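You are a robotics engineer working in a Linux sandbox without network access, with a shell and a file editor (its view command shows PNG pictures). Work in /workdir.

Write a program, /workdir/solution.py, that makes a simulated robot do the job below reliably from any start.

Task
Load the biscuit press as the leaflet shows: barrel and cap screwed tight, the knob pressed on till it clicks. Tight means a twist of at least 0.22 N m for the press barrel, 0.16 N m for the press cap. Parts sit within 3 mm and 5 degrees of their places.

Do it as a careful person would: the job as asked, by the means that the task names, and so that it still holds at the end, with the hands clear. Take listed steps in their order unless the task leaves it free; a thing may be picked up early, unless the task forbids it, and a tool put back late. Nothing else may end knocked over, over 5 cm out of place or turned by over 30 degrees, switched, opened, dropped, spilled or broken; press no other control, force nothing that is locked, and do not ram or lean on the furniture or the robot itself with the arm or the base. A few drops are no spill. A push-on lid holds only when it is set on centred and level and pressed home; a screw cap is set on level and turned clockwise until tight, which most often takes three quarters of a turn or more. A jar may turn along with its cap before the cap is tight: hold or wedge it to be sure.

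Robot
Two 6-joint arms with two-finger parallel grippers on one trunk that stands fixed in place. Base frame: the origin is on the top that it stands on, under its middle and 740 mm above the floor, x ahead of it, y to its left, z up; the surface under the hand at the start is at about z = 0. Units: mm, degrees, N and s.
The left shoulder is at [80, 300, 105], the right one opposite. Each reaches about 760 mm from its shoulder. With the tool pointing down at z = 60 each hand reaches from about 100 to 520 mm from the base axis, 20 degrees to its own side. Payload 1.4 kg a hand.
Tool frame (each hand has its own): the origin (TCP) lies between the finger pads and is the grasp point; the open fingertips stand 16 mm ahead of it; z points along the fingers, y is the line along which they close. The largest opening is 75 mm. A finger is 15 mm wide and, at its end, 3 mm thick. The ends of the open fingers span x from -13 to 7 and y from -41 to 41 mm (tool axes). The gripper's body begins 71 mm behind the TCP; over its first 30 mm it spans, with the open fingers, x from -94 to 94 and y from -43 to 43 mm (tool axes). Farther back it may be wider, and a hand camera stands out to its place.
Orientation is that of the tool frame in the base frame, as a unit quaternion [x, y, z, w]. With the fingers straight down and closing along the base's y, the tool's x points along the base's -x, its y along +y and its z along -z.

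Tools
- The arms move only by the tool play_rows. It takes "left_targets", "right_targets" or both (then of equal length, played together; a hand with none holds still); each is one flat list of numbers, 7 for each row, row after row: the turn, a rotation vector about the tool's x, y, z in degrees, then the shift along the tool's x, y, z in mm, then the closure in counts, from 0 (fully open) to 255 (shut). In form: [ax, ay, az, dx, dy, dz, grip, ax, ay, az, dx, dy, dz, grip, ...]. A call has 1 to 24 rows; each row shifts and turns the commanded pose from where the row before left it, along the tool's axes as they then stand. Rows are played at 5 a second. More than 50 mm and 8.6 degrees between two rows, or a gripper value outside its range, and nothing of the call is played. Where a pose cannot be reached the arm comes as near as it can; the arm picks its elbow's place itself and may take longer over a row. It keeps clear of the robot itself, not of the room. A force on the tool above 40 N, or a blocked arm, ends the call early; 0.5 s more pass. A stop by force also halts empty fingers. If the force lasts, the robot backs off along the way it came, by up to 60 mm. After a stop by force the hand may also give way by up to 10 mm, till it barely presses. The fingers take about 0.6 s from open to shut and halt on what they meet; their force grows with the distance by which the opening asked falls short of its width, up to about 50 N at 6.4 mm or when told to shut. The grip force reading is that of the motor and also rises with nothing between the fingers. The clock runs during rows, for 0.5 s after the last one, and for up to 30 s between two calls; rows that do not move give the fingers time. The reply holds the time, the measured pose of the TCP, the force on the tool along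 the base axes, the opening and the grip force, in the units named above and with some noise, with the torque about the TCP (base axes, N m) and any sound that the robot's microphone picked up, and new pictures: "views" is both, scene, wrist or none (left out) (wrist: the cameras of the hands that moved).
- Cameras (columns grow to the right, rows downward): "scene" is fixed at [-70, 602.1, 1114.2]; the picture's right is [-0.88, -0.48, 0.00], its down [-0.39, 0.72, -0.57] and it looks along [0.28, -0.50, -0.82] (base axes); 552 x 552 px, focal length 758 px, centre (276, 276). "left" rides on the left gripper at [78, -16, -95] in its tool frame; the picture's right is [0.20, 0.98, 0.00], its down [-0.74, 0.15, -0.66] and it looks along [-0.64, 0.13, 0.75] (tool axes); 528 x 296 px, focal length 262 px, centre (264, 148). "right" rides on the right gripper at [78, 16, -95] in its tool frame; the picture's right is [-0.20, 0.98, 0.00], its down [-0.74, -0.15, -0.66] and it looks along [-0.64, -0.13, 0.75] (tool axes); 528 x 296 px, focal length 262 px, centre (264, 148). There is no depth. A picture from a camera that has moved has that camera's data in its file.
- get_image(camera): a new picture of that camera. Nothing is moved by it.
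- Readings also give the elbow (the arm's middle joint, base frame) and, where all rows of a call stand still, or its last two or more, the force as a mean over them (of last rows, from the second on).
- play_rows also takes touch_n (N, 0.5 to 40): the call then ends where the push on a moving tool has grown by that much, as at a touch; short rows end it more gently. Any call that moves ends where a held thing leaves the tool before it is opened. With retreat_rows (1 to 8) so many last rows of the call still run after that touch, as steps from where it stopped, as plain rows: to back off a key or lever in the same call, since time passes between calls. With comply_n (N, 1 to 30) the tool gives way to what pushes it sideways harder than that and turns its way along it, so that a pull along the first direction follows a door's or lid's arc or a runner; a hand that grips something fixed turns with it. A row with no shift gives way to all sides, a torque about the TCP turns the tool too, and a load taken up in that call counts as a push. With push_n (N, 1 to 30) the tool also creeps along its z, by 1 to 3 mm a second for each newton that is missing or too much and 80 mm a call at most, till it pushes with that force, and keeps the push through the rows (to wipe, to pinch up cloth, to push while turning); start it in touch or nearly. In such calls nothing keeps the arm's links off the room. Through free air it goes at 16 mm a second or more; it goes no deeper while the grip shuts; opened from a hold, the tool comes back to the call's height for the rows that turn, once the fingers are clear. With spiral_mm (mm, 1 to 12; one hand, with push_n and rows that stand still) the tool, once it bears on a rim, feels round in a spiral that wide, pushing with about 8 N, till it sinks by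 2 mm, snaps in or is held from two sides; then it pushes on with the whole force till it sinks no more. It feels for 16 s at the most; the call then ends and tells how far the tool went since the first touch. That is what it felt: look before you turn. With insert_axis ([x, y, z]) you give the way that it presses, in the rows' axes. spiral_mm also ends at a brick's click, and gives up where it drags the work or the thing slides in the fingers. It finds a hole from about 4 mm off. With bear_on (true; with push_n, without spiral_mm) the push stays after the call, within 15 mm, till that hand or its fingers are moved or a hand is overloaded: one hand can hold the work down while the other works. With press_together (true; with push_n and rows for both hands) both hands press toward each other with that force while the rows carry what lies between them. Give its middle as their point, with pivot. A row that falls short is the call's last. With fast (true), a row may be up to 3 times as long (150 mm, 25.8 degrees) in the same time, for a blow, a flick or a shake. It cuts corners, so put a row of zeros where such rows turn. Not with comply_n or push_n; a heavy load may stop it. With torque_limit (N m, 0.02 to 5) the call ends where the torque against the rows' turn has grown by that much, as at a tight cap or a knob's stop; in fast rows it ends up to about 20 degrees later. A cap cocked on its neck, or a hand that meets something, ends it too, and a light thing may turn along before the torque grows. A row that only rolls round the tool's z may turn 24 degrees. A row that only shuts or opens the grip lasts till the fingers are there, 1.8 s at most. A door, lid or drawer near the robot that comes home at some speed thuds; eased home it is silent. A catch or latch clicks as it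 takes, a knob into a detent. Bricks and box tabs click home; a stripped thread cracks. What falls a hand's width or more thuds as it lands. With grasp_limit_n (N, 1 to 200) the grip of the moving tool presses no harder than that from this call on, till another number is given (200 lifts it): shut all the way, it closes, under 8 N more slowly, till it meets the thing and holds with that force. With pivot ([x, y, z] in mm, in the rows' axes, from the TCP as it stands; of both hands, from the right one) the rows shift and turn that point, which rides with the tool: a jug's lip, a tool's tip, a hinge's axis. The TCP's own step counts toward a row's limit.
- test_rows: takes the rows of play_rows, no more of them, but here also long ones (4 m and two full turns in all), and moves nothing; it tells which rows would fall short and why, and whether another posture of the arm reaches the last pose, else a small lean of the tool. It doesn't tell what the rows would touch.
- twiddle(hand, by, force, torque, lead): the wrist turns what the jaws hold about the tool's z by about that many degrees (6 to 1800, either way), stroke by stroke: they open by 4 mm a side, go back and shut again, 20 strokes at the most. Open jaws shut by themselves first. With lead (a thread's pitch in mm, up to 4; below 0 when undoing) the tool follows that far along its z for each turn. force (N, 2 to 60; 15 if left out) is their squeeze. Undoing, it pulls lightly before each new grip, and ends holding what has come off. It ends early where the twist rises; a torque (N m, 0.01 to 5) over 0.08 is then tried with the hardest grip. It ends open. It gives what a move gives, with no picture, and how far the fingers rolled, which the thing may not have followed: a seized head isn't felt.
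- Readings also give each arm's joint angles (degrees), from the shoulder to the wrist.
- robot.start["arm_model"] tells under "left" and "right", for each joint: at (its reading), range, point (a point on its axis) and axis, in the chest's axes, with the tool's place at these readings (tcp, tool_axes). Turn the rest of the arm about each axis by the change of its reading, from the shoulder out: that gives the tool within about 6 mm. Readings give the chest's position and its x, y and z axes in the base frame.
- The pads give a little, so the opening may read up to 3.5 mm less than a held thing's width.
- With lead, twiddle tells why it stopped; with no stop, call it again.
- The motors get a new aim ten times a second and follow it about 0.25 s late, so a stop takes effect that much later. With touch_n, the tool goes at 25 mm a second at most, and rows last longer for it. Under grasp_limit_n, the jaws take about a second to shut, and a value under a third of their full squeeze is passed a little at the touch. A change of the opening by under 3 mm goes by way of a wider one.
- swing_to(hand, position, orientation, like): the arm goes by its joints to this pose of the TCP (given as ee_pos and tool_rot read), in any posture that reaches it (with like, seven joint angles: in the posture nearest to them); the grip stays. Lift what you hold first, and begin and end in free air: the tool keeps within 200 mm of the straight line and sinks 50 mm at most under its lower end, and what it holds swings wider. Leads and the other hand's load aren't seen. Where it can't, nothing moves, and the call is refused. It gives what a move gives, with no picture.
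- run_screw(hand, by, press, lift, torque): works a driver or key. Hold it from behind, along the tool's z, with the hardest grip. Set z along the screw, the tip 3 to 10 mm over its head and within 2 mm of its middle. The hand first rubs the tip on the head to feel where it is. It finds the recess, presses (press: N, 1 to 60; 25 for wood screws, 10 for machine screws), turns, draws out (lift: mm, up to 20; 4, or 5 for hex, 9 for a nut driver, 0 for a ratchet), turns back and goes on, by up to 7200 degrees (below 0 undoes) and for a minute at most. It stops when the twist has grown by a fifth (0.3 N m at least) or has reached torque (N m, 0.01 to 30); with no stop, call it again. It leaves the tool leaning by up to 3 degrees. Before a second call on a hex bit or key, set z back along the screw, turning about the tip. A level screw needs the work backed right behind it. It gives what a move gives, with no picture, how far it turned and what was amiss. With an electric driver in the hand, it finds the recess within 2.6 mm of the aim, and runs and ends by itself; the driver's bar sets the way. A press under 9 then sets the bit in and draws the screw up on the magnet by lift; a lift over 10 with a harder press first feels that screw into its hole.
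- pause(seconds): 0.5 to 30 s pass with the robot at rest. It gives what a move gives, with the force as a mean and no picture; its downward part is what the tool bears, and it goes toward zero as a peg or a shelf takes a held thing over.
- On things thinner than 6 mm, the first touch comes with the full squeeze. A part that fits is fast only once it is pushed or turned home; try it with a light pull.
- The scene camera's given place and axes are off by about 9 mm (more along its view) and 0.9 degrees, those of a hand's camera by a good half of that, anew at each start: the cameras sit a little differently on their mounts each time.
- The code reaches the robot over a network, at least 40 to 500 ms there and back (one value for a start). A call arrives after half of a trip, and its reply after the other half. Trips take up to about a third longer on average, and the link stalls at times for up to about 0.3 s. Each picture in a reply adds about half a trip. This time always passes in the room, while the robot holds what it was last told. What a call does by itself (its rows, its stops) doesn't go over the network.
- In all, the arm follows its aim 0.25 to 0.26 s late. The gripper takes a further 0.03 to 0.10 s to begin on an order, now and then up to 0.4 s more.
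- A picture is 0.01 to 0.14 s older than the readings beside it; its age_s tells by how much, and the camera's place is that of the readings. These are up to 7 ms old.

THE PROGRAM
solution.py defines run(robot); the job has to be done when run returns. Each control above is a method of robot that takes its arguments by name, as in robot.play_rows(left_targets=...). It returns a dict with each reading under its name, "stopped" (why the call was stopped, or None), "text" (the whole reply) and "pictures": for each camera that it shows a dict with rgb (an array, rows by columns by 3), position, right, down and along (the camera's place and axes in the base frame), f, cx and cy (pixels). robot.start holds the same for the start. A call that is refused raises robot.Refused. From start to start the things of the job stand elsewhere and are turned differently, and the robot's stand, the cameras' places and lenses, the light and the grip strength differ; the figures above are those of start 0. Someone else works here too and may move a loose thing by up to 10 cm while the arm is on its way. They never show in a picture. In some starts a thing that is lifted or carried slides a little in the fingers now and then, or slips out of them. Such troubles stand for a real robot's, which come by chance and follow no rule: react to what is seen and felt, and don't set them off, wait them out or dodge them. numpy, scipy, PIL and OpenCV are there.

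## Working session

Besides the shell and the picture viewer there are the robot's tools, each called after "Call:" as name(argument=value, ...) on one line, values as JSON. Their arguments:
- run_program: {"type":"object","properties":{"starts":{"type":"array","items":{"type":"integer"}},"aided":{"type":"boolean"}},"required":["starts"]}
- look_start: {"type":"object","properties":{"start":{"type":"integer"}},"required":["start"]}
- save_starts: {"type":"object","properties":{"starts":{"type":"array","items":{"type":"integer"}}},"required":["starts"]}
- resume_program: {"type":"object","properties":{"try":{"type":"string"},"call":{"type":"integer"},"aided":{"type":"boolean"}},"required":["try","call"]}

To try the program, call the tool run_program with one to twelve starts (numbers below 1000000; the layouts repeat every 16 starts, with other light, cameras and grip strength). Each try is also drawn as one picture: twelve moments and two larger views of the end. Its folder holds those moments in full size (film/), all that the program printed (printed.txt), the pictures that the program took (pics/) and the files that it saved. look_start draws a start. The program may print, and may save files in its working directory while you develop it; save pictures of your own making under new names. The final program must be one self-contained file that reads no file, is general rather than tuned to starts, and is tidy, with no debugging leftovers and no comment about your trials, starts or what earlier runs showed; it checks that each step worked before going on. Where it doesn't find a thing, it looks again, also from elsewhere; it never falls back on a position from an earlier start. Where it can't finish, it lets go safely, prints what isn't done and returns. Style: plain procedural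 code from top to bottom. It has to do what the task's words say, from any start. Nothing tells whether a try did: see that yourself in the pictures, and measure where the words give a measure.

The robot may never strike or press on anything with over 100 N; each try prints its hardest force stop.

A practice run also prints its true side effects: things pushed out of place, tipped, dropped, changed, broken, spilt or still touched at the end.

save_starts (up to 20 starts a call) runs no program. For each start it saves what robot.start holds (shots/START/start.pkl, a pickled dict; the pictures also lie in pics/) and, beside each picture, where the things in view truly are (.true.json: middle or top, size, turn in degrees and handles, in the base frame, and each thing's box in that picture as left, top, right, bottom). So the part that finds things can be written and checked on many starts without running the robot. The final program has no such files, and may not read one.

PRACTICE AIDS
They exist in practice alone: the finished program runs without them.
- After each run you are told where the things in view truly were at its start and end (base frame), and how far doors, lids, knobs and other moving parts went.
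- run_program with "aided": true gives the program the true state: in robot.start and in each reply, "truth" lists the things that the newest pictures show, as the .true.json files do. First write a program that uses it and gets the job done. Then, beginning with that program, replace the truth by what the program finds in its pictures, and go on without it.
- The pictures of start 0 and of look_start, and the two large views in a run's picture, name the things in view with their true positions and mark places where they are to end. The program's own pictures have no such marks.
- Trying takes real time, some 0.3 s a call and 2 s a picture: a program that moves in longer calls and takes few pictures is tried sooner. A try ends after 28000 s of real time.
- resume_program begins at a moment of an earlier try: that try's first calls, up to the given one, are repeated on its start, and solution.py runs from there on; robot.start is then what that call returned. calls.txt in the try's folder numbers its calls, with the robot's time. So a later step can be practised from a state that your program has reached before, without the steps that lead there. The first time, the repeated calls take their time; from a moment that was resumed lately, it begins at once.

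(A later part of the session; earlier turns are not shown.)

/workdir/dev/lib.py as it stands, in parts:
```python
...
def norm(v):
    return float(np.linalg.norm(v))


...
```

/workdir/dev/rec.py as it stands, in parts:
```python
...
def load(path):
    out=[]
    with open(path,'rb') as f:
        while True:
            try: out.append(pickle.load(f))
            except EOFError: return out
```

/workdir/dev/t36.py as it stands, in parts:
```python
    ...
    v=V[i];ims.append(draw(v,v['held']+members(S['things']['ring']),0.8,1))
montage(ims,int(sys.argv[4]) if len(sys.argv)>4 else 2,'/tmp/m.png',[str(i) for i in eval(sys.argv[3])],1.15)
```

```bash
cd /workdir; cat src/70_look.py
```

```text
# ------------------------------------------------------------- close looks

FOUND = 0.3  # the fit at which a part is taken as found
STILL_THERE = 0.15  # the fit at which it is taken to be where it was


@cache
def gazes():
    """Ways to look at a place: the tool's axes, where the place is in the camera's frame, and a cost."""
    turns = [(facing(bearing, lean, bank), abs(bank) / 30) for bearing in range(0, 360, 15)
             for lean in range(-30, 46, 15) for bank in range(-45, 46, 15)]
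    sides = [(0, 0), (0, 0.3)] + [(s * x, y) for x, y in ((0.45, 0.15), (0.3, 0.33), (0.65, 0.2)) for s in (1, -1)]
    spots = [(far * unit([aside, -up, 1]), far / 60 + 2 * abs(aside) + 12 * max(up - 0.15, 0))
             for far in (180, 230, 290, 350) for aside, up in sides]
    return [np.array(column) for column in zip(*((R, spot, a + b) for R, a in turns for spot, b in spots))]


def viewpoints(hand, place, name, earlier, others):
    """Joint readings from which a hand's camera sees a place well, and what each costs."""
    (R, spot, cost), (mount_c, mount_R) = gazes(), mount(hand, S["error"][hand])
    gaze = (R @ mount_R @ spot[:, :, None])[:, :, 0]
    q = joints_for(hand, place - gaze - R @ mount_c, R)
    fit = joint_room(q) > 8
    q, cost, gaze = q[fit], cost[fit], gaze[fit] / np.linalg.norm(gaze[fit], axis=1, keepdims=True)
    cost = cost + ((np.degrees(np.arccos(-gaze[:, 2])) - 45) / 20) ** 2
    cost += np.linalg.norm(q - read_joints(hand), axis=1) / 100 + S["chance"].uniform(0, 1, len(q))
    for view in earlier:
        cost += 7 * (gaze @ unit(place - view["c"])) ** 2
    line = place - gaze[:, None] * np.arange(25, 180, 10)[:, None]
    for thing in standing(name, *BASES):
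        cost += np.clip(20 - thing_distance(thing, line).min(1), 0, 20) / 4
    if others and len(q):
        points, radii = arm_balls(OTHER[hand], others[0][None], body_balls(OTHER[hand], 40))
        apart = (cdist(line[:, 3:].reshape(-1, 3), points[0]) - radii).reshape(len(line), -1).min(1)
        cost += np.clip(25 - apart, 0, 25) / 5
    options = []
    for batch in np.split(np.argsort(cost), range(40, len(q), 40)):
        if len(batch) and len(options) < 10:
            gaps = clearance(hand, q[batch], hand_balls(hand, 75), standing(), others)
            options += [{"cost": cost[k], "hand": hand, "q": q[k]} for k in batch[gaps > 25]]
    return options


def go_to_look(place, name, hands, earlier, then=()):
    """Take a camera close to a place, to another side of it than the earlier views; its hand, if one gets there.

    If the other hand is at work, it keeps room, with some to spare, to go on through the joint readings in then.
    """
    options = []
    for k, hand in enumerate(hands):
        others = [read_joints(OTHER[hand]), *then] if S["held"][OTHER[hand]] else []
        options += [dict(option, cost=option["cost"] + 3 * k)
                    for option in viewpoints(hand, place, name, earlier, others)]
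    for option in sorted(options, key=by_cost)[:10]:
        hand, legs = option["hand"], []
        if then:
            p, R, _ = forward(hand, option["q"])
            nearer = inverse(hand, p + 15 * unit((tool(OTHER[hand])[0] - p) * [1, 1, 0]), R)
            legs = [(hand, nearer)] * bool(joint_room(nearer) > 0) + [(OTHER[hand], q) for q in then]
        if not S["held"][OTHER[hand]]:
            park(OTHER[hand])
        S["grip"][hand] = counts(75)
        if try_travel(hand, option["q"], legs, 2):
            return hand
    return None


def look_around(place, name):
    """Two close pictures of a place from different sides."""
    hands = sorted((hand for hand in HANDS if not S["held"][hand]), key=lambda hand: norm(place - foot(hand)))
    views = []
    for _ in range(2):
        chosen = go_to_look(place, name, hands, views)
        if chosen:
            views.append(look(chosen))
            hands.sort(key=lambda hand: hand != chosen)
    return views


def park(hand):
    if norm(read_joints(hand) - PARKED) > 10:
        travel(hand, PARKED)


def recognise(name, place, views):
    """A part as close views show it near a place: resting as usual or, if that fits badly, leaning on something."""
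    parts = best_fits(stances(name, place), views, 18)
    if 0.05 < parts[0]["fit"] < FOUND + 0.1:
        leaning = best_first([judged(fit_anyhow(part, views, 12, 20), views) for part in parts[:3]])[0]
        if leaning["fit"] > max(parts[0]["fit"], FOUND) + 0.08:
            return leaning
    return parts[0]


def locate(name):
    """Look closely at a part where it was last seen; if it is not there, search nearby and then everywhere."""
    places, seen = [middle(S["things"][name])] if name in S["things"] else [], []
    for search in ("known place", "nearby", "whole table", "whole table"):
        if search == "whole table":
            seen = seen + survey_views()
        if search != "known place" and seen:
            places = distinct(find_part(name, seen))
        for place in places[:3]:
            views = look_around(place, name)
            part = recognise(name, place, views)
            if part["fit"] > FOUND:
                S["things"][name] = part
                note_known_table()
                return part
            seen += views
    raise Trouble("the %s is nowhere to be seen" % name)


def distinct(parts):
    places = []
    for part in parts:
        if part["fit"] > STILL_THERE and all(norm(middle(part) - place) > 30 for place in places):
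            places.append(middle(part))
    return places


def see_again(part, views):
    """A resting part fitted to new views of its place."""
    near, wide = (fit_resting(search_thing(part, views, standing(part["name"]), shifts), views)
                  for shifts in (level_shifts(3, 1), level_shifts(16, 1.5)))
    part = wide if wide["fit"] > max(near["fit"] + 0.06, FOUND) else near
    if part["fit"] < STILL_THERE:
        raise Trouble("the %s is not where it was" % part["name"])
    return part


def see_held(hand, views):
    """Measure how the held part lies between the fingers, where it may have slid or turned."""
    p, R = tool(hand)
    held, others = S["held"][hand], standing()

    def fitted(guess):
        return fit_thing(guess, views, others, [3, 0.4, 3, 0.5, 6, 0.5], R, (3, 2, 2, 1.5, 1.2))

    part = fitted(placed(held, p, R))
    for reach, better in ((9, 0.04), (30, 0.08)):
        shifts = level_shifts(reach, 1.5)[:, [0, 2, 1]] @ R.T
        turned = [placed(held, p, R @ rot([0, turn, 0])) for turn in range(-24, 25, 4)]
        slid = fitted(best_first([search_thing(guess, views, others, shifts) for guess in turned])[0])
        part = slid if slid["fit"] > part["fit"] + better else part
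        if part["fit"] > FOUND:
            break
    S["held"][hand] = in_frame(part, p, R)
    for view in views:
        view["held"] = [part]


def shows(view, part):
    """Whether a view has a fair share of a part's outline in sight."""
    points, _ = seen_edges(part, view, in_the_way(part, view, standing(part["name"])), 4.0)
    return len(points) > 0 and in_sight(view, project(view, points)).sum() > 50


def see_press(views):
    """Measure anew where the press stands, and the plunger in it, if the views show it."""
    ring = S["things"]["ring"]
    if any(shows(view, ring) for view in views):
        ring = S["things"]["ring"] = see_again(ring, views)
    if "plunger" in S["press"] and "cap" not in S["press"]:
        plunger = fit_thing(placed(S["press"]["plunger"], ring["at"], ring["R"]), views, standing("plunger"),
                            [1, 1, 0.5, 0.5, 0.5, 0.1], widths=(3, 2, 1.5, 1.2))
        S["press"]["plunger"] = in_frame(plunger, ring["at"], ring["R"])


def gold_astray(view):
    """How much of the disc's colour shows in the ring's mouth where a disc that lies flat would not show."""
    mouth, flat = np.zeros((2, *view["rgb"].shape[:2]), np.uint8)
    paint_hull(mouth, view, S["things"]["ring"]["at"] + circle(RADIUS["disc"] + 3, HEIGHT["ring"], 36))
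    paint_hull(flat, view, seat("disc", 2)["at"] + circle(RADIUS["disc"], HEIGHT["disc"], 36))
    shown = (mouth > 0) & ~finger_mask(view)
    return colour_mask(view, "gold")[shown & (flat == 0)].sum() / (flat[shown].sum() + 100)


def seated_error(name, height, views):
    """How far a part at the press is from this height and from upright, as a share of what is allowed."""
    expected = new_thing(name, [*S["things"]["ring"]["at"][:2], height])
    others = standing(name)
    part = search_thing(expected, views, others, np.arange(-8, 8.1)[:, None] * UP)
    part = fit_thing(part, views, others, [1.5, 1.5, 3, 2, 2, 0.1], widths=(3, 2, 1.5, 1.2))
    if name == "disc" and (part["fit"] < FOUND or max(map(gold_astray, views)) > 0.17) or part["fit"] < STILL_THERE:
        return np.inf
    return max(abs(part["at"][2] - height) / 2.5, angle(axis_of(part), UP) / 4)
```

Call:
run_program(starts=[114,115,116,117,118,119,120,121,122,123,124,125], aided=false)

```text
start 114: the program ran to its end; ended at 1325 s after 728 calls; force stops 0; side effects: none; picture: runs/054_start114/film.png
truly, at the start (base frame, mm): press foot ring middle [136.0, 69.0, 15.0], turned 2.0 degrees; star disc middle [182.0, 219.0, 31.0], turned -96.0 degrees; plain dough roll middle [245.0, 320.0, 21.0], turned 174.0 degrees; cocoa dough roll middle [114.0, 192.0, 15.0], turned 104.0 degrees; press plunger middle [374.0, 62.0, 53.0], turned -176.0 degrees; press barrel middle [196.0, -146.0, 73.0], turned -161.0 degrees; press cap middle [90.0, -103.0, 12.0], turned 160.0 degrees; plunger knob middle [350.0, -84.0, 13.0], turned -47.0 degrees; press parts board middle [265.0, -176.0, 9.0], turned -87.0 degrees; dough board middle [250.0, 212.0, 15.0], turned -96.0 degrees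; biscuit press leaflet middle [519.0, 30.0, 133.0], turned -92.0 degrees; pipette rack middle [215.0, 530.0, 15.0], turned -90.0 degrees; grape juice pipette middle [192.0, 531.0, 37.0], turned -90.0 degrees; apple juice pipette middle [148.0, 529.0, 37.0], turned -90.0 degrees; four cup tin middle [215.0, 675.0, 14.0], turned -90.0 degrees; cake feeding leaflet middle [464.0, 725.0, 133.0], turned -90.0 degrees
truly, at the end (base frame, mm): press foot ring middle [232.0, 72.0, 15.0], turned -126.0 degrees; plain dough roll middle [231.0, 72.0, 33.0], turned 48.0 degrees; cocoa dough roll middle [232.0, 71.0, 63.0], turned -70.0 degrees; press plunger middle [232.0, 71.0, 130.0], turned 155.0 degrees; press barrel middle [232.0, 72.0, 73.0], turned 160.0 degrees; press cap middle [232.0, 72.0, 128.0], turned -149.0 degrees; plunger knob middle [232.0, 71.0, 182.0], turned -142.0 degrees; dough board middle [250.0, 212.0, 15.0], turned -96.0 degrees; grape juice pipette middle [236.0, 529.0, 37.0], turned -90.0 degrees; apple juice pipette middle [280.0, 530.0, 37.0], turned -90.0 degrees; grape juice pipette middle [192.0, 531.0, 37.0], turned -90.0 degrees; apple juice pipette middle [148.0, 529.0, 37.0], turned -90.0 degrees; pipette rack middle [215.0, 530.0, 15.0], turned -90.0 degrees; press parts board middle [265.0, -176.0, 9.0], turned -87.0 degrees; four cup tin middle [215.0, 675.0, 14.0], turned -90.0 degrees; biscuit press leaflet middle [521.0, 31.0, 133.0], turned -92.0 degrees
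Trying again, for the plain roll slipped out of the fingers
Trying again, for the right arm has no free way
Trying again, for the knob slipped out of the fingers
The press is loaded.

start 115: the program ran to its end; ended at 1579 s after 924 calls; force stops 0; side effects: none; picture: runs/054_start115/film.png
truly, at the start (base frame, mm): press foot ring middle [243.0, 10.0, 15.0], turned 44.0 degrees; star disc middle [201.0, 213.0, 31.0], turned -98.0 degrees; plain dough roll middle [140.0, 60.0, 15.0], turned -176.0 degrees; cocoa dough roll middle [100.0, 178.0, 15.0], turned -32.0 degrees; press plunger middle [233.0, -136.0, 71.0], turned 47.0 degrees; press barrel middle [354.0, -27.0, 55.0], turned -19.0 degrees; press cap middle [246.0, -251.0, 12.0], turned -43.0 degrees; plunger knob middle [220.0, 303.0, 13.0], turned 15.0 degrees; dough board middle [269.0, 203.0, 15.0], turned -98.0 degrees; press parts board middle [255.0, -140.0, 9.0], turned -90.0 degrees; biscuit press leaflet middle [519.0, -7.0, 133.0], turned -92.0 degrees; pipette rack middle [215.0, 530.0, 15.0], turned -90.0 degrees; grape juice pipette middle [192.0, 531.0, 37.0], turned -90.0 degrees; apple juice pipette middle [148.0, 529.0, 37.0], turned -90.0 degrees; four cup tin middle [215.0, 675.0, 14.0], turned -90.0 degrees; cake feeding leaflet middle [464.0, 725.0, 133.0], turned -90.0 degrees
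truly, at the end (base frame, mm): press foot ring middle [252.0, 102.0, 15.0], turned 67.0 degrees; star disc middle [252.0, 101.0, 17.0], turned -168.0 degrees; plain dough roll middle [254.0, 101.0, 33.0], turned -116.0 degrees; cocoa dough roll middle [252.0, 102.0, 63.0], turned -129.0 degrees; press plunger middle [252.0, 102.0, 130.0], turned 44.0 degrees; press barrel middle [252.0, 102.0, 73.0], turned 78.0 degrees; press cap middle [252.0, 102.0, 128.0], turned -31.0 degrees; plunger knob middle [252.0, 102.0, 182.0], turned 4.0 degrees; grape juice pipette middle [236.0, 529.0, 37.0], turned -90.0 degrees; apple juice pipette middle [280.0, 530.0, 37.0], turned -90.0 degrees; grape juice pipette middle [192.0, 531.0, 37.0], turned -90.0 degrees; dough board middle [270.0, 206.0, 15.0], turned -98.0 degrees; apple juice pipette middle [148.0, 529.0, 37.0], turned -90.0 degrees; pipette rack middle [215.0, 530.0, 15.0], turned -90.0 degrees; press parts board middle [255.0, -140.0, 9.0], turned -90.0 degrees; four cup tin middle [215.0, 675.0, 14.0], turned -90.0 degrees
Trying again, for the ring slipped out of the fingers
Trying again, for the ring slipped out of the fingers
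Trying again, for the barrel slipped out of the fingers
Trying again, for the barrel slipped out of the fingers
Trying again, for the barrel is nowhere to be seen
The press is loaded.

start 116: the program ran to its end; ended at 918 s after 522 calls; force stops 0; side effects: none; picture: runs/054_start116/film.png
truly, at the start (base frame, mm): press foot ring middle [364.0, -15.0, 15.0], turned -78.0 degrees; star disc middle [280.0, 138.0, 31.0], turned -79.0 degrees; plain dough roll middle [492.0, 101.0, 21.0], turned 78.0 degrees; cocoa dough roll middle [456.0, -92.0, 15.0], turned 109.0 degrees; press plunger middle [207.0, -151.0, 53.0], turned -128.0 degrees; press barrel middle [386.0, -295.0, 55.0], turned 106.0 degrees; press cap middle [312.0, -132.0, 30.0], turned 78.0 degrees; plunger knob middle [264.0, -49.0, 13.0], turned 42.0 degrees; press parts board middle [355.0, -190.0, 9.0], turned -90.0 degrees; dough board middle [347.0, 151.0, 15.0], turned -79.0 degrees; apple juice pipette middle [380.0, 480.0, 37.0], turned -90.0 degrees; pipette rack middle [315.0, 480.0, 15.0], turned -90.0 degrees; biscuit press leaflet middle [615.0, -4.0, 133.0], turned -89.0 degrees; cake feeding leaflet middle [564.0, 675.0, 133.0], turned -90.0 degrees
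truly, at the end (base frame, mm): press foot ring middle [165.0, 149.0, 15.0], turned -66.0 degrees; star disc middle [165.0, 149.0, 17.0], turned -141.0 degrees; plain dough roll middle [167.0, 148.0, 33.0], turned 23.0 degrees; cocoa dough roll middle [165.0, 149.0, 63.0], turned 133.0 degrees; press barrel middle [165.0, 149.0, 73.0], turned 157.0 degrees; press cap middle [165.0, 149.0, 128.0], turned 79.0 degrees; plunger knob middle [165.0, 148.0, 182.0], turned 95.0 degrees; grape juice pipette middle [336.0, 479.0, 37.0], turned -90.0 degrees; apple juice pipette middle [380.0, 480.0, 37.0], turned -90.0 degrees; pipette rack middle [315.0, 480.0, 15.0], turned -90.0 degrees; press parts board middle [355.0, -190.0, 9.0], turned -90.0 degrees; dough board middle [347.0, 151.0, 15.0], turned -79.0 degrees; four cup tin middle [315.0, 625.0, 14.0], turned -90.0 degrees
The press is loaded.

start 117: the program ran to its end; ended at 1013 s after 548 calls; force stops 0; side effects: none; picture: runs/054_start117/film.png
truly, at the start (base frame, mm): press foot ring middle [261.0, 52.0, 15.0], turned 179.0 degrees; star disc middle [234.0, 237.0, 31.0], turned -80.0 degrees; plain dough roll middle [336.0, 293.0, 33.0], turned 112.0 degrees; cocoa dough roll middle [265.0, 132.0, 21.0], turned -173.0 degrees; press plunger middle [414.0, -20.0, 53.0], turned -45.0 degrees; press barrel middle [147.0, -84.0, 55.0], turned 99.0 degrees; press cap middle [245.0, -269.0, 25.0], turned -116.0 degrees; plunger knob middle [246.0, -155.0, 31.0], turned 162.0 degrees; dough board middle [301.0, 248.0, 15.0], turned -80.0 degrees; press parts board middle [310.0, -189.0, 9.0], turned -89.0 degrees; apple juice pipette middle [330.0, 530.0, 37.0], turned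 -90.0 degrees; pipette rack middle [265.0, 530.0, 15.0], turned -90.0 degrees; apple juice pipette middle [198.0, 529.0, 37.0], turned -90.0 degrees; biscuit press leaflet middle [583.0, 36.0, 133.0], turned -90.0 degrees; four cup tin middle [265.0, 675.0, 14.0], turned -90.0 degrees; cake feeding leaflet middle [514.0, 725.0, 133.0], turned -90.0 degrees
truly, at the end (base frame, mm): press foot ring middle [176.0, 48.0, 15.0], turned 117.0 degrees; star disc middle [177.0, 49.0, 17.0], turned -101.0 degrees; plain dough roll middle [177.0, 48.0, 33.0], turned 32.0 degrees; cocoa dough roll middle [177.0, 48.0, 63.0], turned -49.0 degrees; press plunger middle [176.0, 48.0, 130.0], turned -22.0 degrees; press barrel middle [176.0, 48.0, 73.0], turned 63.0 degrees; press cap middle [176.0, 48.0, 128.0], turned 17.0 degrees; plunger knob middle [176.0, 48.0, 182.0], turned -101.0 degrees; grape juice pipette middle [242.0, 531.0, 37.0], turned -90.0 degrees; grape juice pipette middle [286.0, 529.0, 37.0], turned -90.0 degrees; apple juice pipette middle [198.0, 529.0, 37.0], turned -90.0 degrees; dough board middle [301.0, 248.0, 15.0], turned -80.0 degrees; apple juice pipette middle [330.0, 530.0, 37.0], turned -90.0 degrees; pipette rack middle [265.0, 530.0, 15.0], turned -90.0 degrees; press parts board middle [310.0, -189.0, 9.0], turned -89.0 degrees; four cup tin middle [265.0, 675.0, 14.0], turned -90.0 degrees
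The press is loaded.

start 118: the program ran to its end; ended at 1058 s after 562 calls; force stops 0; side effects: none; picture: runs/054_start118/film.png
truly, at the start (base frame, mm): press foot ring middle [228.0, 14.0, 15.0], turned -39.0 degrees; star disc middle [233.0, 206.0, 31.0], turned -91.0 degrees; plain dough roll middle [142.0, 215.0, 15.0], turned 155.0 degrees; cocoa dough roll middle [261.0, 118.0, 15.0], turned -139.0 degrees; press plunger middle [158.0, -137.0, 53.0], turned 52.0 degrees; press barrel middle [293.0, -247.0, 55.0], turned 165.0 degrees; press cap middle [372.0, 26.0, 12.0], turned 31.0 degrees; plunger knob middle [324.0, -8.0, 13.0], turned -122.0 degrees; dough board middle [301.0, 205.0, 15.0], turned -91.0 degrees; biscuit press leaflet middle [554.0, 146.0, 133.0], turned -90.0 degrees; press parts board middle [305.0, -140.0, 9.0], turned -90.0 degrees; apple juice pipette middle [330.0, 530.0, 37.0], turned -90.0 degrees; pipette rack middle [265.0, 530.0, 15.0], turned -90.0 degrees; four cup tin middle [265.0, 675.0, 14.0], turned -90.0 degrees; cake feeding leaflet middle [514.0, 725.0, 133.0], turned -90.0 degrees
truly, at the end (base frame, mm): press foot ring middle [197.0, 47.0, 15.0], turned -102.0 degrees; star disc middle [197.0, 46.0, 17.0], turned -137.0 degrees; plain dough roll middle [196.0, 45.0, 33.0], turned -131.0 degrees; cocoa dough roll middle [196.0, 48.0, 63.0], turned -96.0 degrees; press plunger middle [197.0, 47.0, 130.0], turned 64.0 degrees; press barrel middle [197.0, 47.0, 73.0], turned 168.0 degrees; press cap middle [197.0, 47.0, 128.0], turned -41.0 degrees; plunger knob middle [197.0, 47.0, 182.0], turned -165.0 degrees; grape juice pipette middle [242.0, 531.0, 37.0], turned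 -90.0 degrees; grape juice pipette middle [286.0, 529.0, 37.0], turned -90.0 degrees; apple juice pipette middle [198.0, 529.0, 37.0], turned -90.0 degrees; apple juice pipette middle [330.0, 530.0, 37.0], turned -90.0 degrees; dough board middle [301.0, 205.0, 15.0], turned -91.0 degrees; pipette rack middle [265.0, 530.0, 15.0], turned -90.0 degrees; press parts board middle [305.0, -140.0, 9.0], turned -90.0 degrees; biscuit press leaflet middle [554.0, 146.0, 133.0], turned -90.0 degrees
The press is loaded.

start 119: the program ran to its end; ended at 825 s after 547 calls; force stops 0; side effects: none; picture: runs/054_start119/film.png
truly, at the start (base frame, mm): press foot ring middle [280.0, 19.0, 15.0], turned 151.0 degrees; star disc middle [281.0, 180.0, 31.0], turned -80.0 degrees; plain dough roll middle [491.0, 162.0, 21.0], turned 88.0 degrees; cocoa dough roll middle [382.0, 39.0, 15.0], turned 168.0 degrees; press plunger middle [306.0, -191.0, 71.0], turned -42.0 degrees; press barrel middle [442.0, 10.0, 26.0], turned -21.0 degrees; press cap middle [215.0, -187.0, 12.0], turned -31.0 degrees; plunger knob middle [357.0, -86.0, 31.0], turned -180.0 degrees; dough board middle [348.0, 192.0, 15.0], turned -80.0 degrees; press parts board middle [355.0, -147.0, 9.0], turned -89.0 degrees; pipette rack middle [315.0, 530.0, 15.0], turned -90.0 degrees; biscuit press leaflet middle [610.0, 30.0, 133.0], turned -90.0 degrees
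truly, at the end (base frame, mm): press foot ring middle [225.0, 71.0, 15.0], turned 27.0 degrees; star disc middle [224.0, 71.0, 17.0], turned -179.0 degrees; plain dough roll middle [225.0, 71.0, 33.0], turned -144.0 degrees; cocoa dough roll middle [226.0, 72.0, 63.0], turned 125.0 degrees; press plunger middle [225.0, 70.0, 130.0], turned -45.0 degrees; press barrel middle [225.0, 71.0, 73.0], turned -2.0 degrees; press cap middle [225.0, 71.0, 128.0], turned -82.0 degrees; plunger knob middle [225.0, 70.0, 182.0], turned -169.0 degrees; pipette rack middle [315.0, 530.0, 15.0], turned -90.0 degrees; dough board middle [348.0, 192.0, 15.0], turned -80.0 degrees; press parts board middle [355.0, -147.0, 9.0], turned -89.0 degrees
The press is loaded.

start 120: the program ran to its end; ended at 1010 s after 568 calls; force stops 0; side effects: none; picture: runs/054_start120/film.png
truly, at the start (base frame, mm): press foot ring middle [315.0, -121.0, 15.0], turned 92.0 degrees; star disc middle [295.0, 88.0, 31.0], turned -100.0 degrees; plain dough roll middle [360.0, 76.0, 33.0], turned -83.0 degrees; cocoa dough roll middle [462.0, -145.0, 15.0], turned -15.0 degrees; press plunger middle [442.0, -391.0, 53.0], turned -8.0 degrees; press barrel middle [305.0, -430.0, 26.0], turned 170.0 degrees; press cap middle [259.0, -222.0, 25.0], turned -104.0 degrees; plunger knob middle [371.0, -11.0, 16.0], turned 39.0 degrees; press parts board middle [360.0, -287.0, 9.0], turned -100.0 degrees; apple juice pipette middle [380.0, 430.0, 37.0], turned -90.0 degrees; grape juice pipette middle [336.0, 429.0, 37.0], turned -90.0 degrees; pipette rack middle [315.0, 430.0, 15.0], turned -90.0 degrees; dough board middle [362.0, 75.0, 15.0], turned -100.0 degrees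; four cup tin middle [315.0, 575.0, 14.0], turned -90.0 degrees; biscuit press leaflet middle [612.0, -22.0, 133.0], turned -90.0 degrees; cake feeding leaflet middle [564.0, 625.0, 133.0], turned -90.0 degrees
truly, at the end (base frame, mm): press foot ring middle [193.0, -61.0, 15.0], turned 101.0 degrees; plain dough roll middle [191.0, -61.0, 33.0], turned -90.0 degrees; cocoa dough roll middle [192.0, -62.0, 63.0], turned 17.0 degrees; press plunger middle [193.0, -61.0, 130.0], turned 50.0 degrees; press barrel middle [193.0, -61.0, 73.0], turned -90.0 degrees; press cap middle [193.0, -61.0, 128.0], turned 174.0 degrees; plunger knob middle [193.0, -61.0, 182.0], turned 142.0 degrees; pipette rack middle [315.0, 430.0, 15.0], turned -90.0 degrees; press parts board middle [360.0, -287.0, 9.0], turned -100.0 degrees; dough board middle [362.0, 75.0, 15.0], turned -100.0 degrees
The press is loaded.

start 121: the program ran to its end; ended at 1222 s after 612 calls; force stops 0; side effects: none; picture: runs/054_start121/film.png
truly, at the start (base frame, mm): press foot ring middle [334.0, 67.0, 15.0], turned -80.0 degrees; star disc middle [286.0, 238.0, 31.0], turned -94.0 degrees; cocoa dough roll middle [429.0, -146.0, 33.0], turned 146.0 degrees; press plunger middle [228.0, 74.0, 53.0], turned -62.0 degrees; press barrel middle [255.0, -36.0, 55.0], turned -76.0 degrees; press cap middle [454.0, -242.0, 22.0], turned -153.0 degrees; plunger knob middle [473.0, 141.0, 16.0], turned 80.0 degrees; dough board middle [354.0, 234.0, 15.0], turned -94.0 degrees; press parts board middle [362.0, -177.0, 9.0], turned -75.0 degrees; apple juice pipette middle [380.0, 530.0, 37.0], turned -90.0 degrees; grape juice pipette middle [336.0, 529.0, 37.0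], turned -90.0 degrees; grape juice pipette middle [292.0, 531.0, 37.0], turned -90.0 degrees; pipette rack middle [315.0, 530.0, 15.0], turned -90.0 degrees; apple juice pipette middle [248.0, 529.0, 37.0], turned -90.0 degrees; biscuit press leaflet middle [619.0, 24.0, 133.0], turned -87.0 degrees; four cup tin middle [315.0, 675.0, 14.0], turned -90.0 degrees
truly, at the end (base frame, mm): press foot ring middle [147.0, -68.0, 15.0], turned 175.0 degrees; plain dough roll middle [146.0, -68.0, 33.0], turned -164.0 degrees; cocoa dough roll middle [148.0, -67.0, 63.0], turned 174.0 degrees; press plunger middle [147.0, -67.0, 130.0], turned -62.0 degrees; press barrel middle [147.0, -68.0, 73.0], turned -82.0 degrees; press cap middle [147.0, -68.0, 128.0], turned -5.0 degrees; plunger knob middle [147.0, -68.0, 182.0], turned 49.0 degrees; apple juice pipette middle [248.0, 529.0, 37.0], turned -90.0 degrees; grape juice pipette middle [292.0, 531.0, 37.0], turned -90.0 degrees; grape juice pipette middle [336.0, 529.0, 37.0], turned -90.0 degrees; dough board middle [354.0, 234.0, 15.0], turned -94.0 degrees; apple juice pipette middle [380.0, 530.0, 37.0], turned -90.0 degrees; pipette rack middle [315.0, 530.0, 15.0], turned -90.0 degrees; press parts board middle [362.0, -177.0, 9.0], turned -75.0 degrees; four cup tin middle [315.0, 675.0, 14.0], turned -90.0 degrees
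Trying again, for something is in the way of the ring
The left hand is not clear yet, for the ring slipped out of the fingers
Trying again, for the cocoa roll cannot be put down as it is held
The right hand is not clear yet, for the cocoa roll slipped out of the fingers
The press is loaded.

start 122: the program ran to its end; ended at 1013 s after 511 calls; force stops 0; side effects: none; picture: runs/054_start122/film.png
truly, at the start (base frame, mm): press foot ring middle [329.0, 139.0, 15.0], turned -25.0 degrees; star disc middle [300.0, 332.0, 31.0], turned -84.0 degrees; plain dough roll middle [462.0, 205.0, 15.0], turned 92.0 degrees; cocoa dough roll middle [208.0, 65.0, 15.0], turned -138.0 degrees; press plunger middle [266.0, -112.0, 71.0], turned 177.0 degrees; press barrel middle [447.0, -218.0, 26.0], turned 176.0 degrees; press cap middle [331.0, -33.0, 30.0], turned 38.0 degrees; plunger knob middle [460.0, 344.0, 31.0], turned -145.0 degrees; dough board middle [368.0, 339.0, 15.0], turned -84.0 degrees; press parts board middle [371.0, -62.0, 9.0], turned -98.0 degrees; biscuit press leaflet middle [621.0, 122.0, 133.0], turned -89.0 degrees; pipette rack middle [315.0, 630.0, 15.0], turned -90.0 degrees; apple juice pipette middle [248.0, 629.0, 37.0], turned -90.0 degrees
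truly, at the end (base frame, mm): press plunger middle [166.0, -53.0, 130.0], turned -165.0 degrees; press cap middle [165.0, -53.0, 128.0], turned 58.0 degrees; plunger knob middle [166.0, -53.0, 182.0], turned 135.0 degrees; dough board middle [368.0, 339.0, 15.0], turned -84.0 degrees; apple juice pipette middle [248.0, 629.0, 37.0], turned -90.0 degrees; grape juice pipette middle [336.0, 629.0, 37.0], turned -90.0 degrees; pipette rack middle [315.0, 630.0, 15.0], turned -90.0 degrees; press parts board middle [371.0, -62.0, 9.0], turned -98.0 degrees
The press is loaded.

start 123: the program ran to its end; ended at 925 s after 551 calls; force stops 0; side effects: none; picture: runs/054_start123/film.png
truly, at the start (base frame, mm): press foot ring middle [428.0, 74.0, 15.0], turned 176.0 degrees; star disc middle [287.0, 250.0, 31.0], turned -90.0 degrees; plain dough roll middle [349.0, 354.0, 15.0], turned -114.0 degrees; cocoa dough roll middle [208.0, 166.0, 15.0], turned 160.0 degrees; press plunger middle [333.0, -167.0, 71.0], turned 40.0 degrees; press barrel middle [391.0, -69.0, 73.0], turned -161.0 degrees; press cap middle [312.0, 53.0, 12.0], turned 46.0 degrees; plunger knob middle [304.0, 134.0, 13.0], turned -68.0 degrees; dough board middle [355.0, 250.0, 15.0], turned -90.0 degrees; press parts board middle [358.0, -103.0, 9.0], turned -71.0 degrees; apple juice pipette middle [380.0, 580.0, 37.0], turned -90.0 degrees; grape juice pipette middle [336.0, 579.0, 37.0], turned -90.0 degrees; biscuit press leaflet middle [619.0, 80.0, 133.0], turned -93.0 degrees; pipette rack middle [315.0, 580.0, 15.0], turned -90.0 degrees; four cup tin middle [315.0, 725.0, 14.0], turned -90.0 degrees
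truly, at the end (base frame, mm): press foot ring middle [186.0, 55.0, 15.0], turned 109.0 degrees; plain dough roll middle [186.0, 54.0, 33.0], turned 128.0 degrees; cocoa dough roll middle [184.0, 55.0, 63.0], turned 166.0 degrees; press plunger middle [186.0, 56.0, 130.0], turned 29.0 degrees; press barrel middle [186.0, 55.0, 73.0], turned -174.0 degrees; press cap middle [186.0, 55.0, 128.0], turned 23.0 degrees; plunger knob middle [186.0, 56.0, 182.0], turned -95.0 degrees; dough board middle [355.0, 250.0, 15.0], turned -90.0 degrees; apple juice pipette middle [248.0, 579.0, 37.0], turned -90.0 degrees; grape juice pipette middle [292.0, 581.0, 37.0], turned -90.0 degrees; grape juice pipette middle [336.0, 579.0, 37.0], turned -90.0 degrees; apple juice pipette middle [380.0, 580.0, 37.0], turned -90.0 degrees; pipette rack middle [315.0, 580.0, 15.0], turned -90.0 degrees; press parts board middle [358.0, -103.0, 9.0], turned -71.0 degrees
Trying again, for the disc slipped out of the fingers
The press is loaded.

start 124: the program ran to its end; ended at 950 s after 512 calls; force stops 0; side effects: none; picture: runs/054_start124/film.png
truly, at the start (base frame, mm): press foot ring middle [315.0, 47.0, 15.0], turned 80.0 degrees; star disc middle [247.0, 236.0, 31.0], turned -79.0 degrees; plain dough roll middle [452.0, 289.0, 21.0], turned -99.0 degrees; cocoa dough roll middle [417.0, -127.0, 33.0], turned 39.0 degrees; press plunger middle [160.0, -75.0, 53.0], turned -51.0 degrees; press barrel middle [179.0, 28.0, 55.0], turned -92.0 degrees; press cap middle [382.0, -226.0, 22.0], turned -175.0 degrees; plunger knob middle [260.0, 148.0, 13.0], turned 180.0 degrees; dough board middle [313.0, 249.0, 15.0], turned -79.0 degrees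; press parts board middle [322.0, -129.0, 9.0], turned -96.0 degrees; biscuit press leaflet middle [570.0, 83.0, 133.0], turned -92.0 degrees; apple juice pipette middle [330.0, 580.0, 37.0], turned -90.0 degrees; pipette rack middle [265.0, 580.0, 15.0], turned -90.0 degrees
truly, at the end (base frame, mm): press plunger middle [288.0, 68.0, 130.0], turned -32.0 degrees; press cap middle [288.0, 67.0, 128.0], turned -31.0 degrees; plunger knob middle [288.0, 68.0, 182.0], turned -152.0 degrees; dough board middle [313.0, 249.0, 15.0], turned -79.0 degrees; grape juice pipette middle [286.0, 579.0, 37.0], turned -90.0 degrees; grape juice pipette middle [242.0, 581.0, 37.0], turned -90.0 degrees; apple juice pipette middle [330.0, 580.0, 37.0], turned -90.0 degrees; pipette rack middle [265.0, 580.0, 15.0], turned -90.0 degrees; press parts board middle [322.0, -129.0, 9.0], turned -96.0 degrees; biscuit press leaflet middle [570.0, 83.0, 133.0], turned -92.0 degrees
The press is loaded.

start 125: the program ran to its end; ended at 919 s after 526 calls; force stops 0; side effects: none; picture: runs/054_start125/film.png
truly, at the start (base frame, mm): press foot ring middle [414.0, 84.0, 15.0], turned 92.0 degrees; star disc middle [285.0, 275.0, 31.0], turned -87.0 degrees; plain dough roll middle [218.0, 127.0, 15.0], turned 69.0 degrees; cocoa dough roll middle [481.0, 3.0, 15.0], turned -133.0 degrees; press plunger middle [191.0, 4.0, 53.0], turned 54.0 degrees; press barrel middle [194.0, -71.0, 55.0], turned 170.0 degrees; press cap middle [381.0, -197.0, 12.0], turned -62.0 degrees; plunger knob middle [378.0, 318.0, 31.0], turned 145.0 degrees; dough board middle [353.0, 278.0, 15.0], turned -87.0 degrees; press parts board middle [355.0, -90.0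, 9.0], turned -90.0 degrees; apple juice pipette middle [380.0, 580.0, 37.0], turned -90.0 degrees; biscuit press leaflet middle [610.0, 80.0, 133.0], turned -90.0 degrees; pipette rack middle [315.0, 580.0, 15.0], turned -90.0 degrees; four cup tin middle [315.0, 725.0, 14.0], turned -90.0 degrees
truly, at the end (base frame, mm): press foot ring middle [142.0, 101.0, 15.0], turned -2.0 degrees; plain dough roll middle [142.0, 102.0, 33.0], turned 5.0 degrees; cocoa dough roll middle [141.0, 101.0, 63.0], turned -127.0 degrees; press plunger middle [142.0, 102.0, 130.0], turned 26.0 degrees; press barrel middle [142.0, 101.0, 73.0], turned 124.0 degrees; press cap middle [142.0, 101.0, 128.0], turned -48.0 degrees; plunger knob middle [142.0, 102.0, 182.0], turned 79.0 degrees; dough board middle [353.0, 278.0, 15.0], turned -87.0 degrees; apple juice pipette middle [248.0, 579.0, 37.0], turned -90.0 degrees; grape juice pipette middle [292.0, 581.0, 37.0], turned -90.0 degrees; grape juice pipette middle [336.0, 579.0, 37.0], turned -90.0 degrees; pipette rack middle [315.0, 580.0, 15.0], turned -90.0 degrees; press parts board middle [355.0, -90.0, 9.0], turned -90.0 degrees
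The press is loaded.
```

View /workdir/runs/054_start122/film.png

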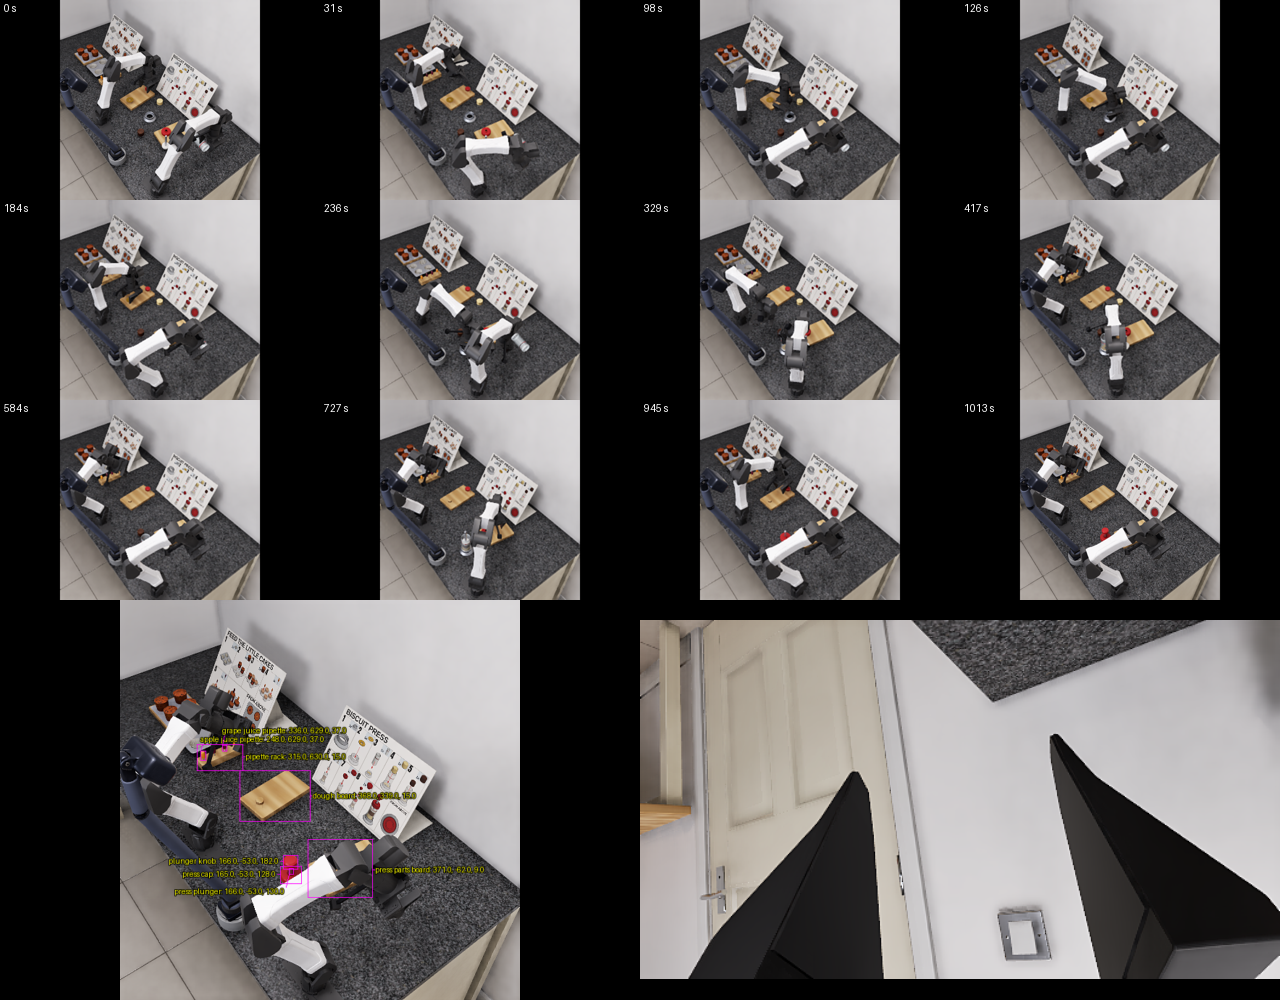

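```bash
cd /workdir; ls runs/054_start122 runs/054_start122/film; ls runs/054_start122/pics | tail -5; grep -n -i "torque" runs/054_start122/calls.txt | head -8 | cut -c1-260; tail -3 runs/054_start122/calls.txt | cut -c1-200
```

```text
runs/054_start122:
calls.txt
film
film.png
pics
printed.txt
solution.py

runs/054_start122/film:
00_0s.png
01_31s.png
02_98s.png
03_126s.png
04_184s.png
05_236s.png
06_329s.png
07_417s.png
08_584s.png
09_727s.png
10_945s.png
11_1013s.png
546_right.png
556_left.json
556_left.png
557_right.json
557_right.png
509 1009.5 s play_rows
510 1010.0 s test_rows
511 1012.9 s play_rows
```

```bash
cd /workdir; cat runs/054_start122/pics/556_left.json | head -c 700; echo; ls runs/054_start122/pics/*.png | wc -l; ls runs/054_start122/pics/*.png | xargs -n1 basename | tr '\n' ' ' | cut -c1-1500; echo; head -30 runs/054_start122/calls.txt | tr '\n' ';'
```

```text
{"position": [128.2, 80.2, 280.2], "right": [0.9027, 0.4261, -0.0605], "down": [0.2332, -0.3661, 0.9009], "along": [0.3617, -0.8273, -0.4298], "f": 261.5, "cx": 264.0, "cy": 148.0, "age_s": 0.076}
119
000_left.png 000_right.png 000_scene.png 005_left.png 006_right.png 008_left.png 009_right.png 012_left.png 013_right.png 017_left.png 018_right.png 021_left.png 022_right.png 026_left.png 027_right.png 030_left.png 031_right.png 034_left.png 035_right.png 042_left.png 047_left.png 053_left.png 055_left.png 058_left.png 062_left.png 066_left.png 082_right.png 087_right.png 093_left.png 096_left.png 100_left.png 102_left.png 104_left.png 107_left.png 111_left.png 119_left.png 120_right.png 127_left.png 128_right.png 140_left.png 141_right.png 147_right.png 152_right.png 155_right.png 157_right.png 161_right.png 164_right.png 169_right.png 172_left.png 173_right.png 182_left.png 183_right.png 195_left.png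 196_right.png 202_right.png 267_right.png 270_right.png 276_left.png 279_left.png 282_left.png 284_left.png 291_left.png 294_left.png 297_left.png 300_left.png 301_right.png 312_left.png 313_right.png 318_left.png 322_left.png 330_right.png 332_right.png 338_right.png 341_right.png 344_right.png 348_left.png 349_right.png 358_left.png 359_right.png 364_right.png 369_right.png 372_right.png 374_right.png 377_right.png 380_right.png 383_right.png 387_left.png 388_right.png 391_left.png 392_right.png 401_left.png 402_right.png 407_right.png 412_right.png 415_right.png 417_right.png 420_right.png 423_right.png 426_right.png 429_left.png 430_right.png 440_left.png 441_right.png 448_left.png 449_right.png 454_right.png 512_right.png 516_right.png 521_left.png 525_left.png 531_left.p

1 2.0 s play_rows;2 3.7 s play_rows;3 9.5 s play_rows;4 9.9 s get_image;5 10.6 s get_image;6 14.0 s play_rows;7 14.4 s get_image;8 15.1 s get_image;9 18.5 s play_rows;10 18.9 s get_image;11 19.6 s get_image;12 25.6 s play_rows;13 29.5 s play_rows;14 30.0 s get_image;15 30.6 s get_image;16 34.4 s play_rows;17 34.9 s get_image;18 35.5 s get_image;19 41.5 s play_rows;20 45.5 s play_rows;21 45.9 s get_image;22 46.5 s get_image;23 50.0 s play_rows;24 50.4 s get_image;25 51.0 s get_image;26 54.4 s play_rows;27 54.9 s get_image;28 55.6 s get_image;29 61.5 s play_rows;30 92.0 s test_rows;
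```

```bash
mkdir -p /tmp/v; cat > /workdir/dev/stages.py <<'EOF'
"""stages.py RUN start:x:y ... -> /tmp/m.png : the program's own looks at the press after each part, from unaided runs"""
import sys,glob,json,os,numpy as np,cv2
run=sys.argv[1];rows=[]
for a in sys.argv[2:]:
    s,x,y=map(int,a.split(':'));d=f'/workdir/runs/{run}_start{s}/pics'
    pics=sorted((int(os.path.basename(f).split('_')[0]),f) for f in glob.glob(d+'/*.png') if 'scene' not in f)[18:]
    pairs=[(i,f,g) for (i,f),(j,g) in zip(pics,pics[1:]) if j==i+1 and 'left' in f and 'right' in g]
    def cam(f):
        c=json.load(open(f[:-4]+'.json'));return np.array(c['position']),np.array([c['right'],c['down'],c['along']]),c['f']
    # clusters: the watcher's camera stands still
    groups=[]
    for i,f,g in pairs:
        c=[cam(f)[0],cam(g)[0]]
        if groups:
            same=[np.linalg.norm(c[k]-groups[-1][-1][1][k])<1.5 for k in (0,1)]
            if any(same): groups[-1].append(((f,g),c,int(np.argmax(same))));continue
        groups.append([((f,g),c,None)])
    groups=[g for g in groups if len(g)>1];tiles=[]
    for n,g in enumerate(groups):
        f=g[-1][0][g[-1][2]];c,R,fl=cam(f);z=20 if n==0 else 100
        v=R@(np.array([x,y,z])-c);u=np.array([264,148])+fl*v[:2]/v[2]
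        up=R@np.array([0,0,1.]);up=up[:2]/v[2]-v[:2]*up[2]/v[2]**2
        half=fl*(55 if n==0 else 110)/np.linalg.norm(v);ang=np.degrees(np.arctan2(up[0],-up[1]))
        M=cv2.getRotationMatrix2D(tuple(map(float,u)),ang,90/half);M[:,2]+=np.array([90,90])-u
        t=cv2.warpAffine(cv2.imread(f),M,(180,180),flags=cv2.INTER_CUBIC)
        cv2.putText(t,f'{s} {os.path.basename(f)[:5]}',(2,12),0,0.4,(0,255,255),1);tiles.append(t)
    rows.append(tiles)
n=max(map(len,rows))
cv2.imwrite('/tmp/m.png',np.vstack([np.hstack(r+[np.zeros((180,180,3),np.uint8)]*(n-len(r))) for r in rows]))
print([len(r) for r in rows])
EOF
cd /workdir/dev; python3 stages.py 054 114:232:72 115:252:102 116:165:149 117:176:48 118:197:47 119:225:71; cp /tmp/m.png /tmp/v/a.png;  python3 stages.py 054 120:193:-61 121:147:-68 122:165:-53 123:186:55 124:288:68 125:142:101; cp /tmp/m.png /tmp/v/b.png
```

```text
[7, 7, 7, 6, 7, 7]
[7, 7, 7, 7, 7, 7]
```

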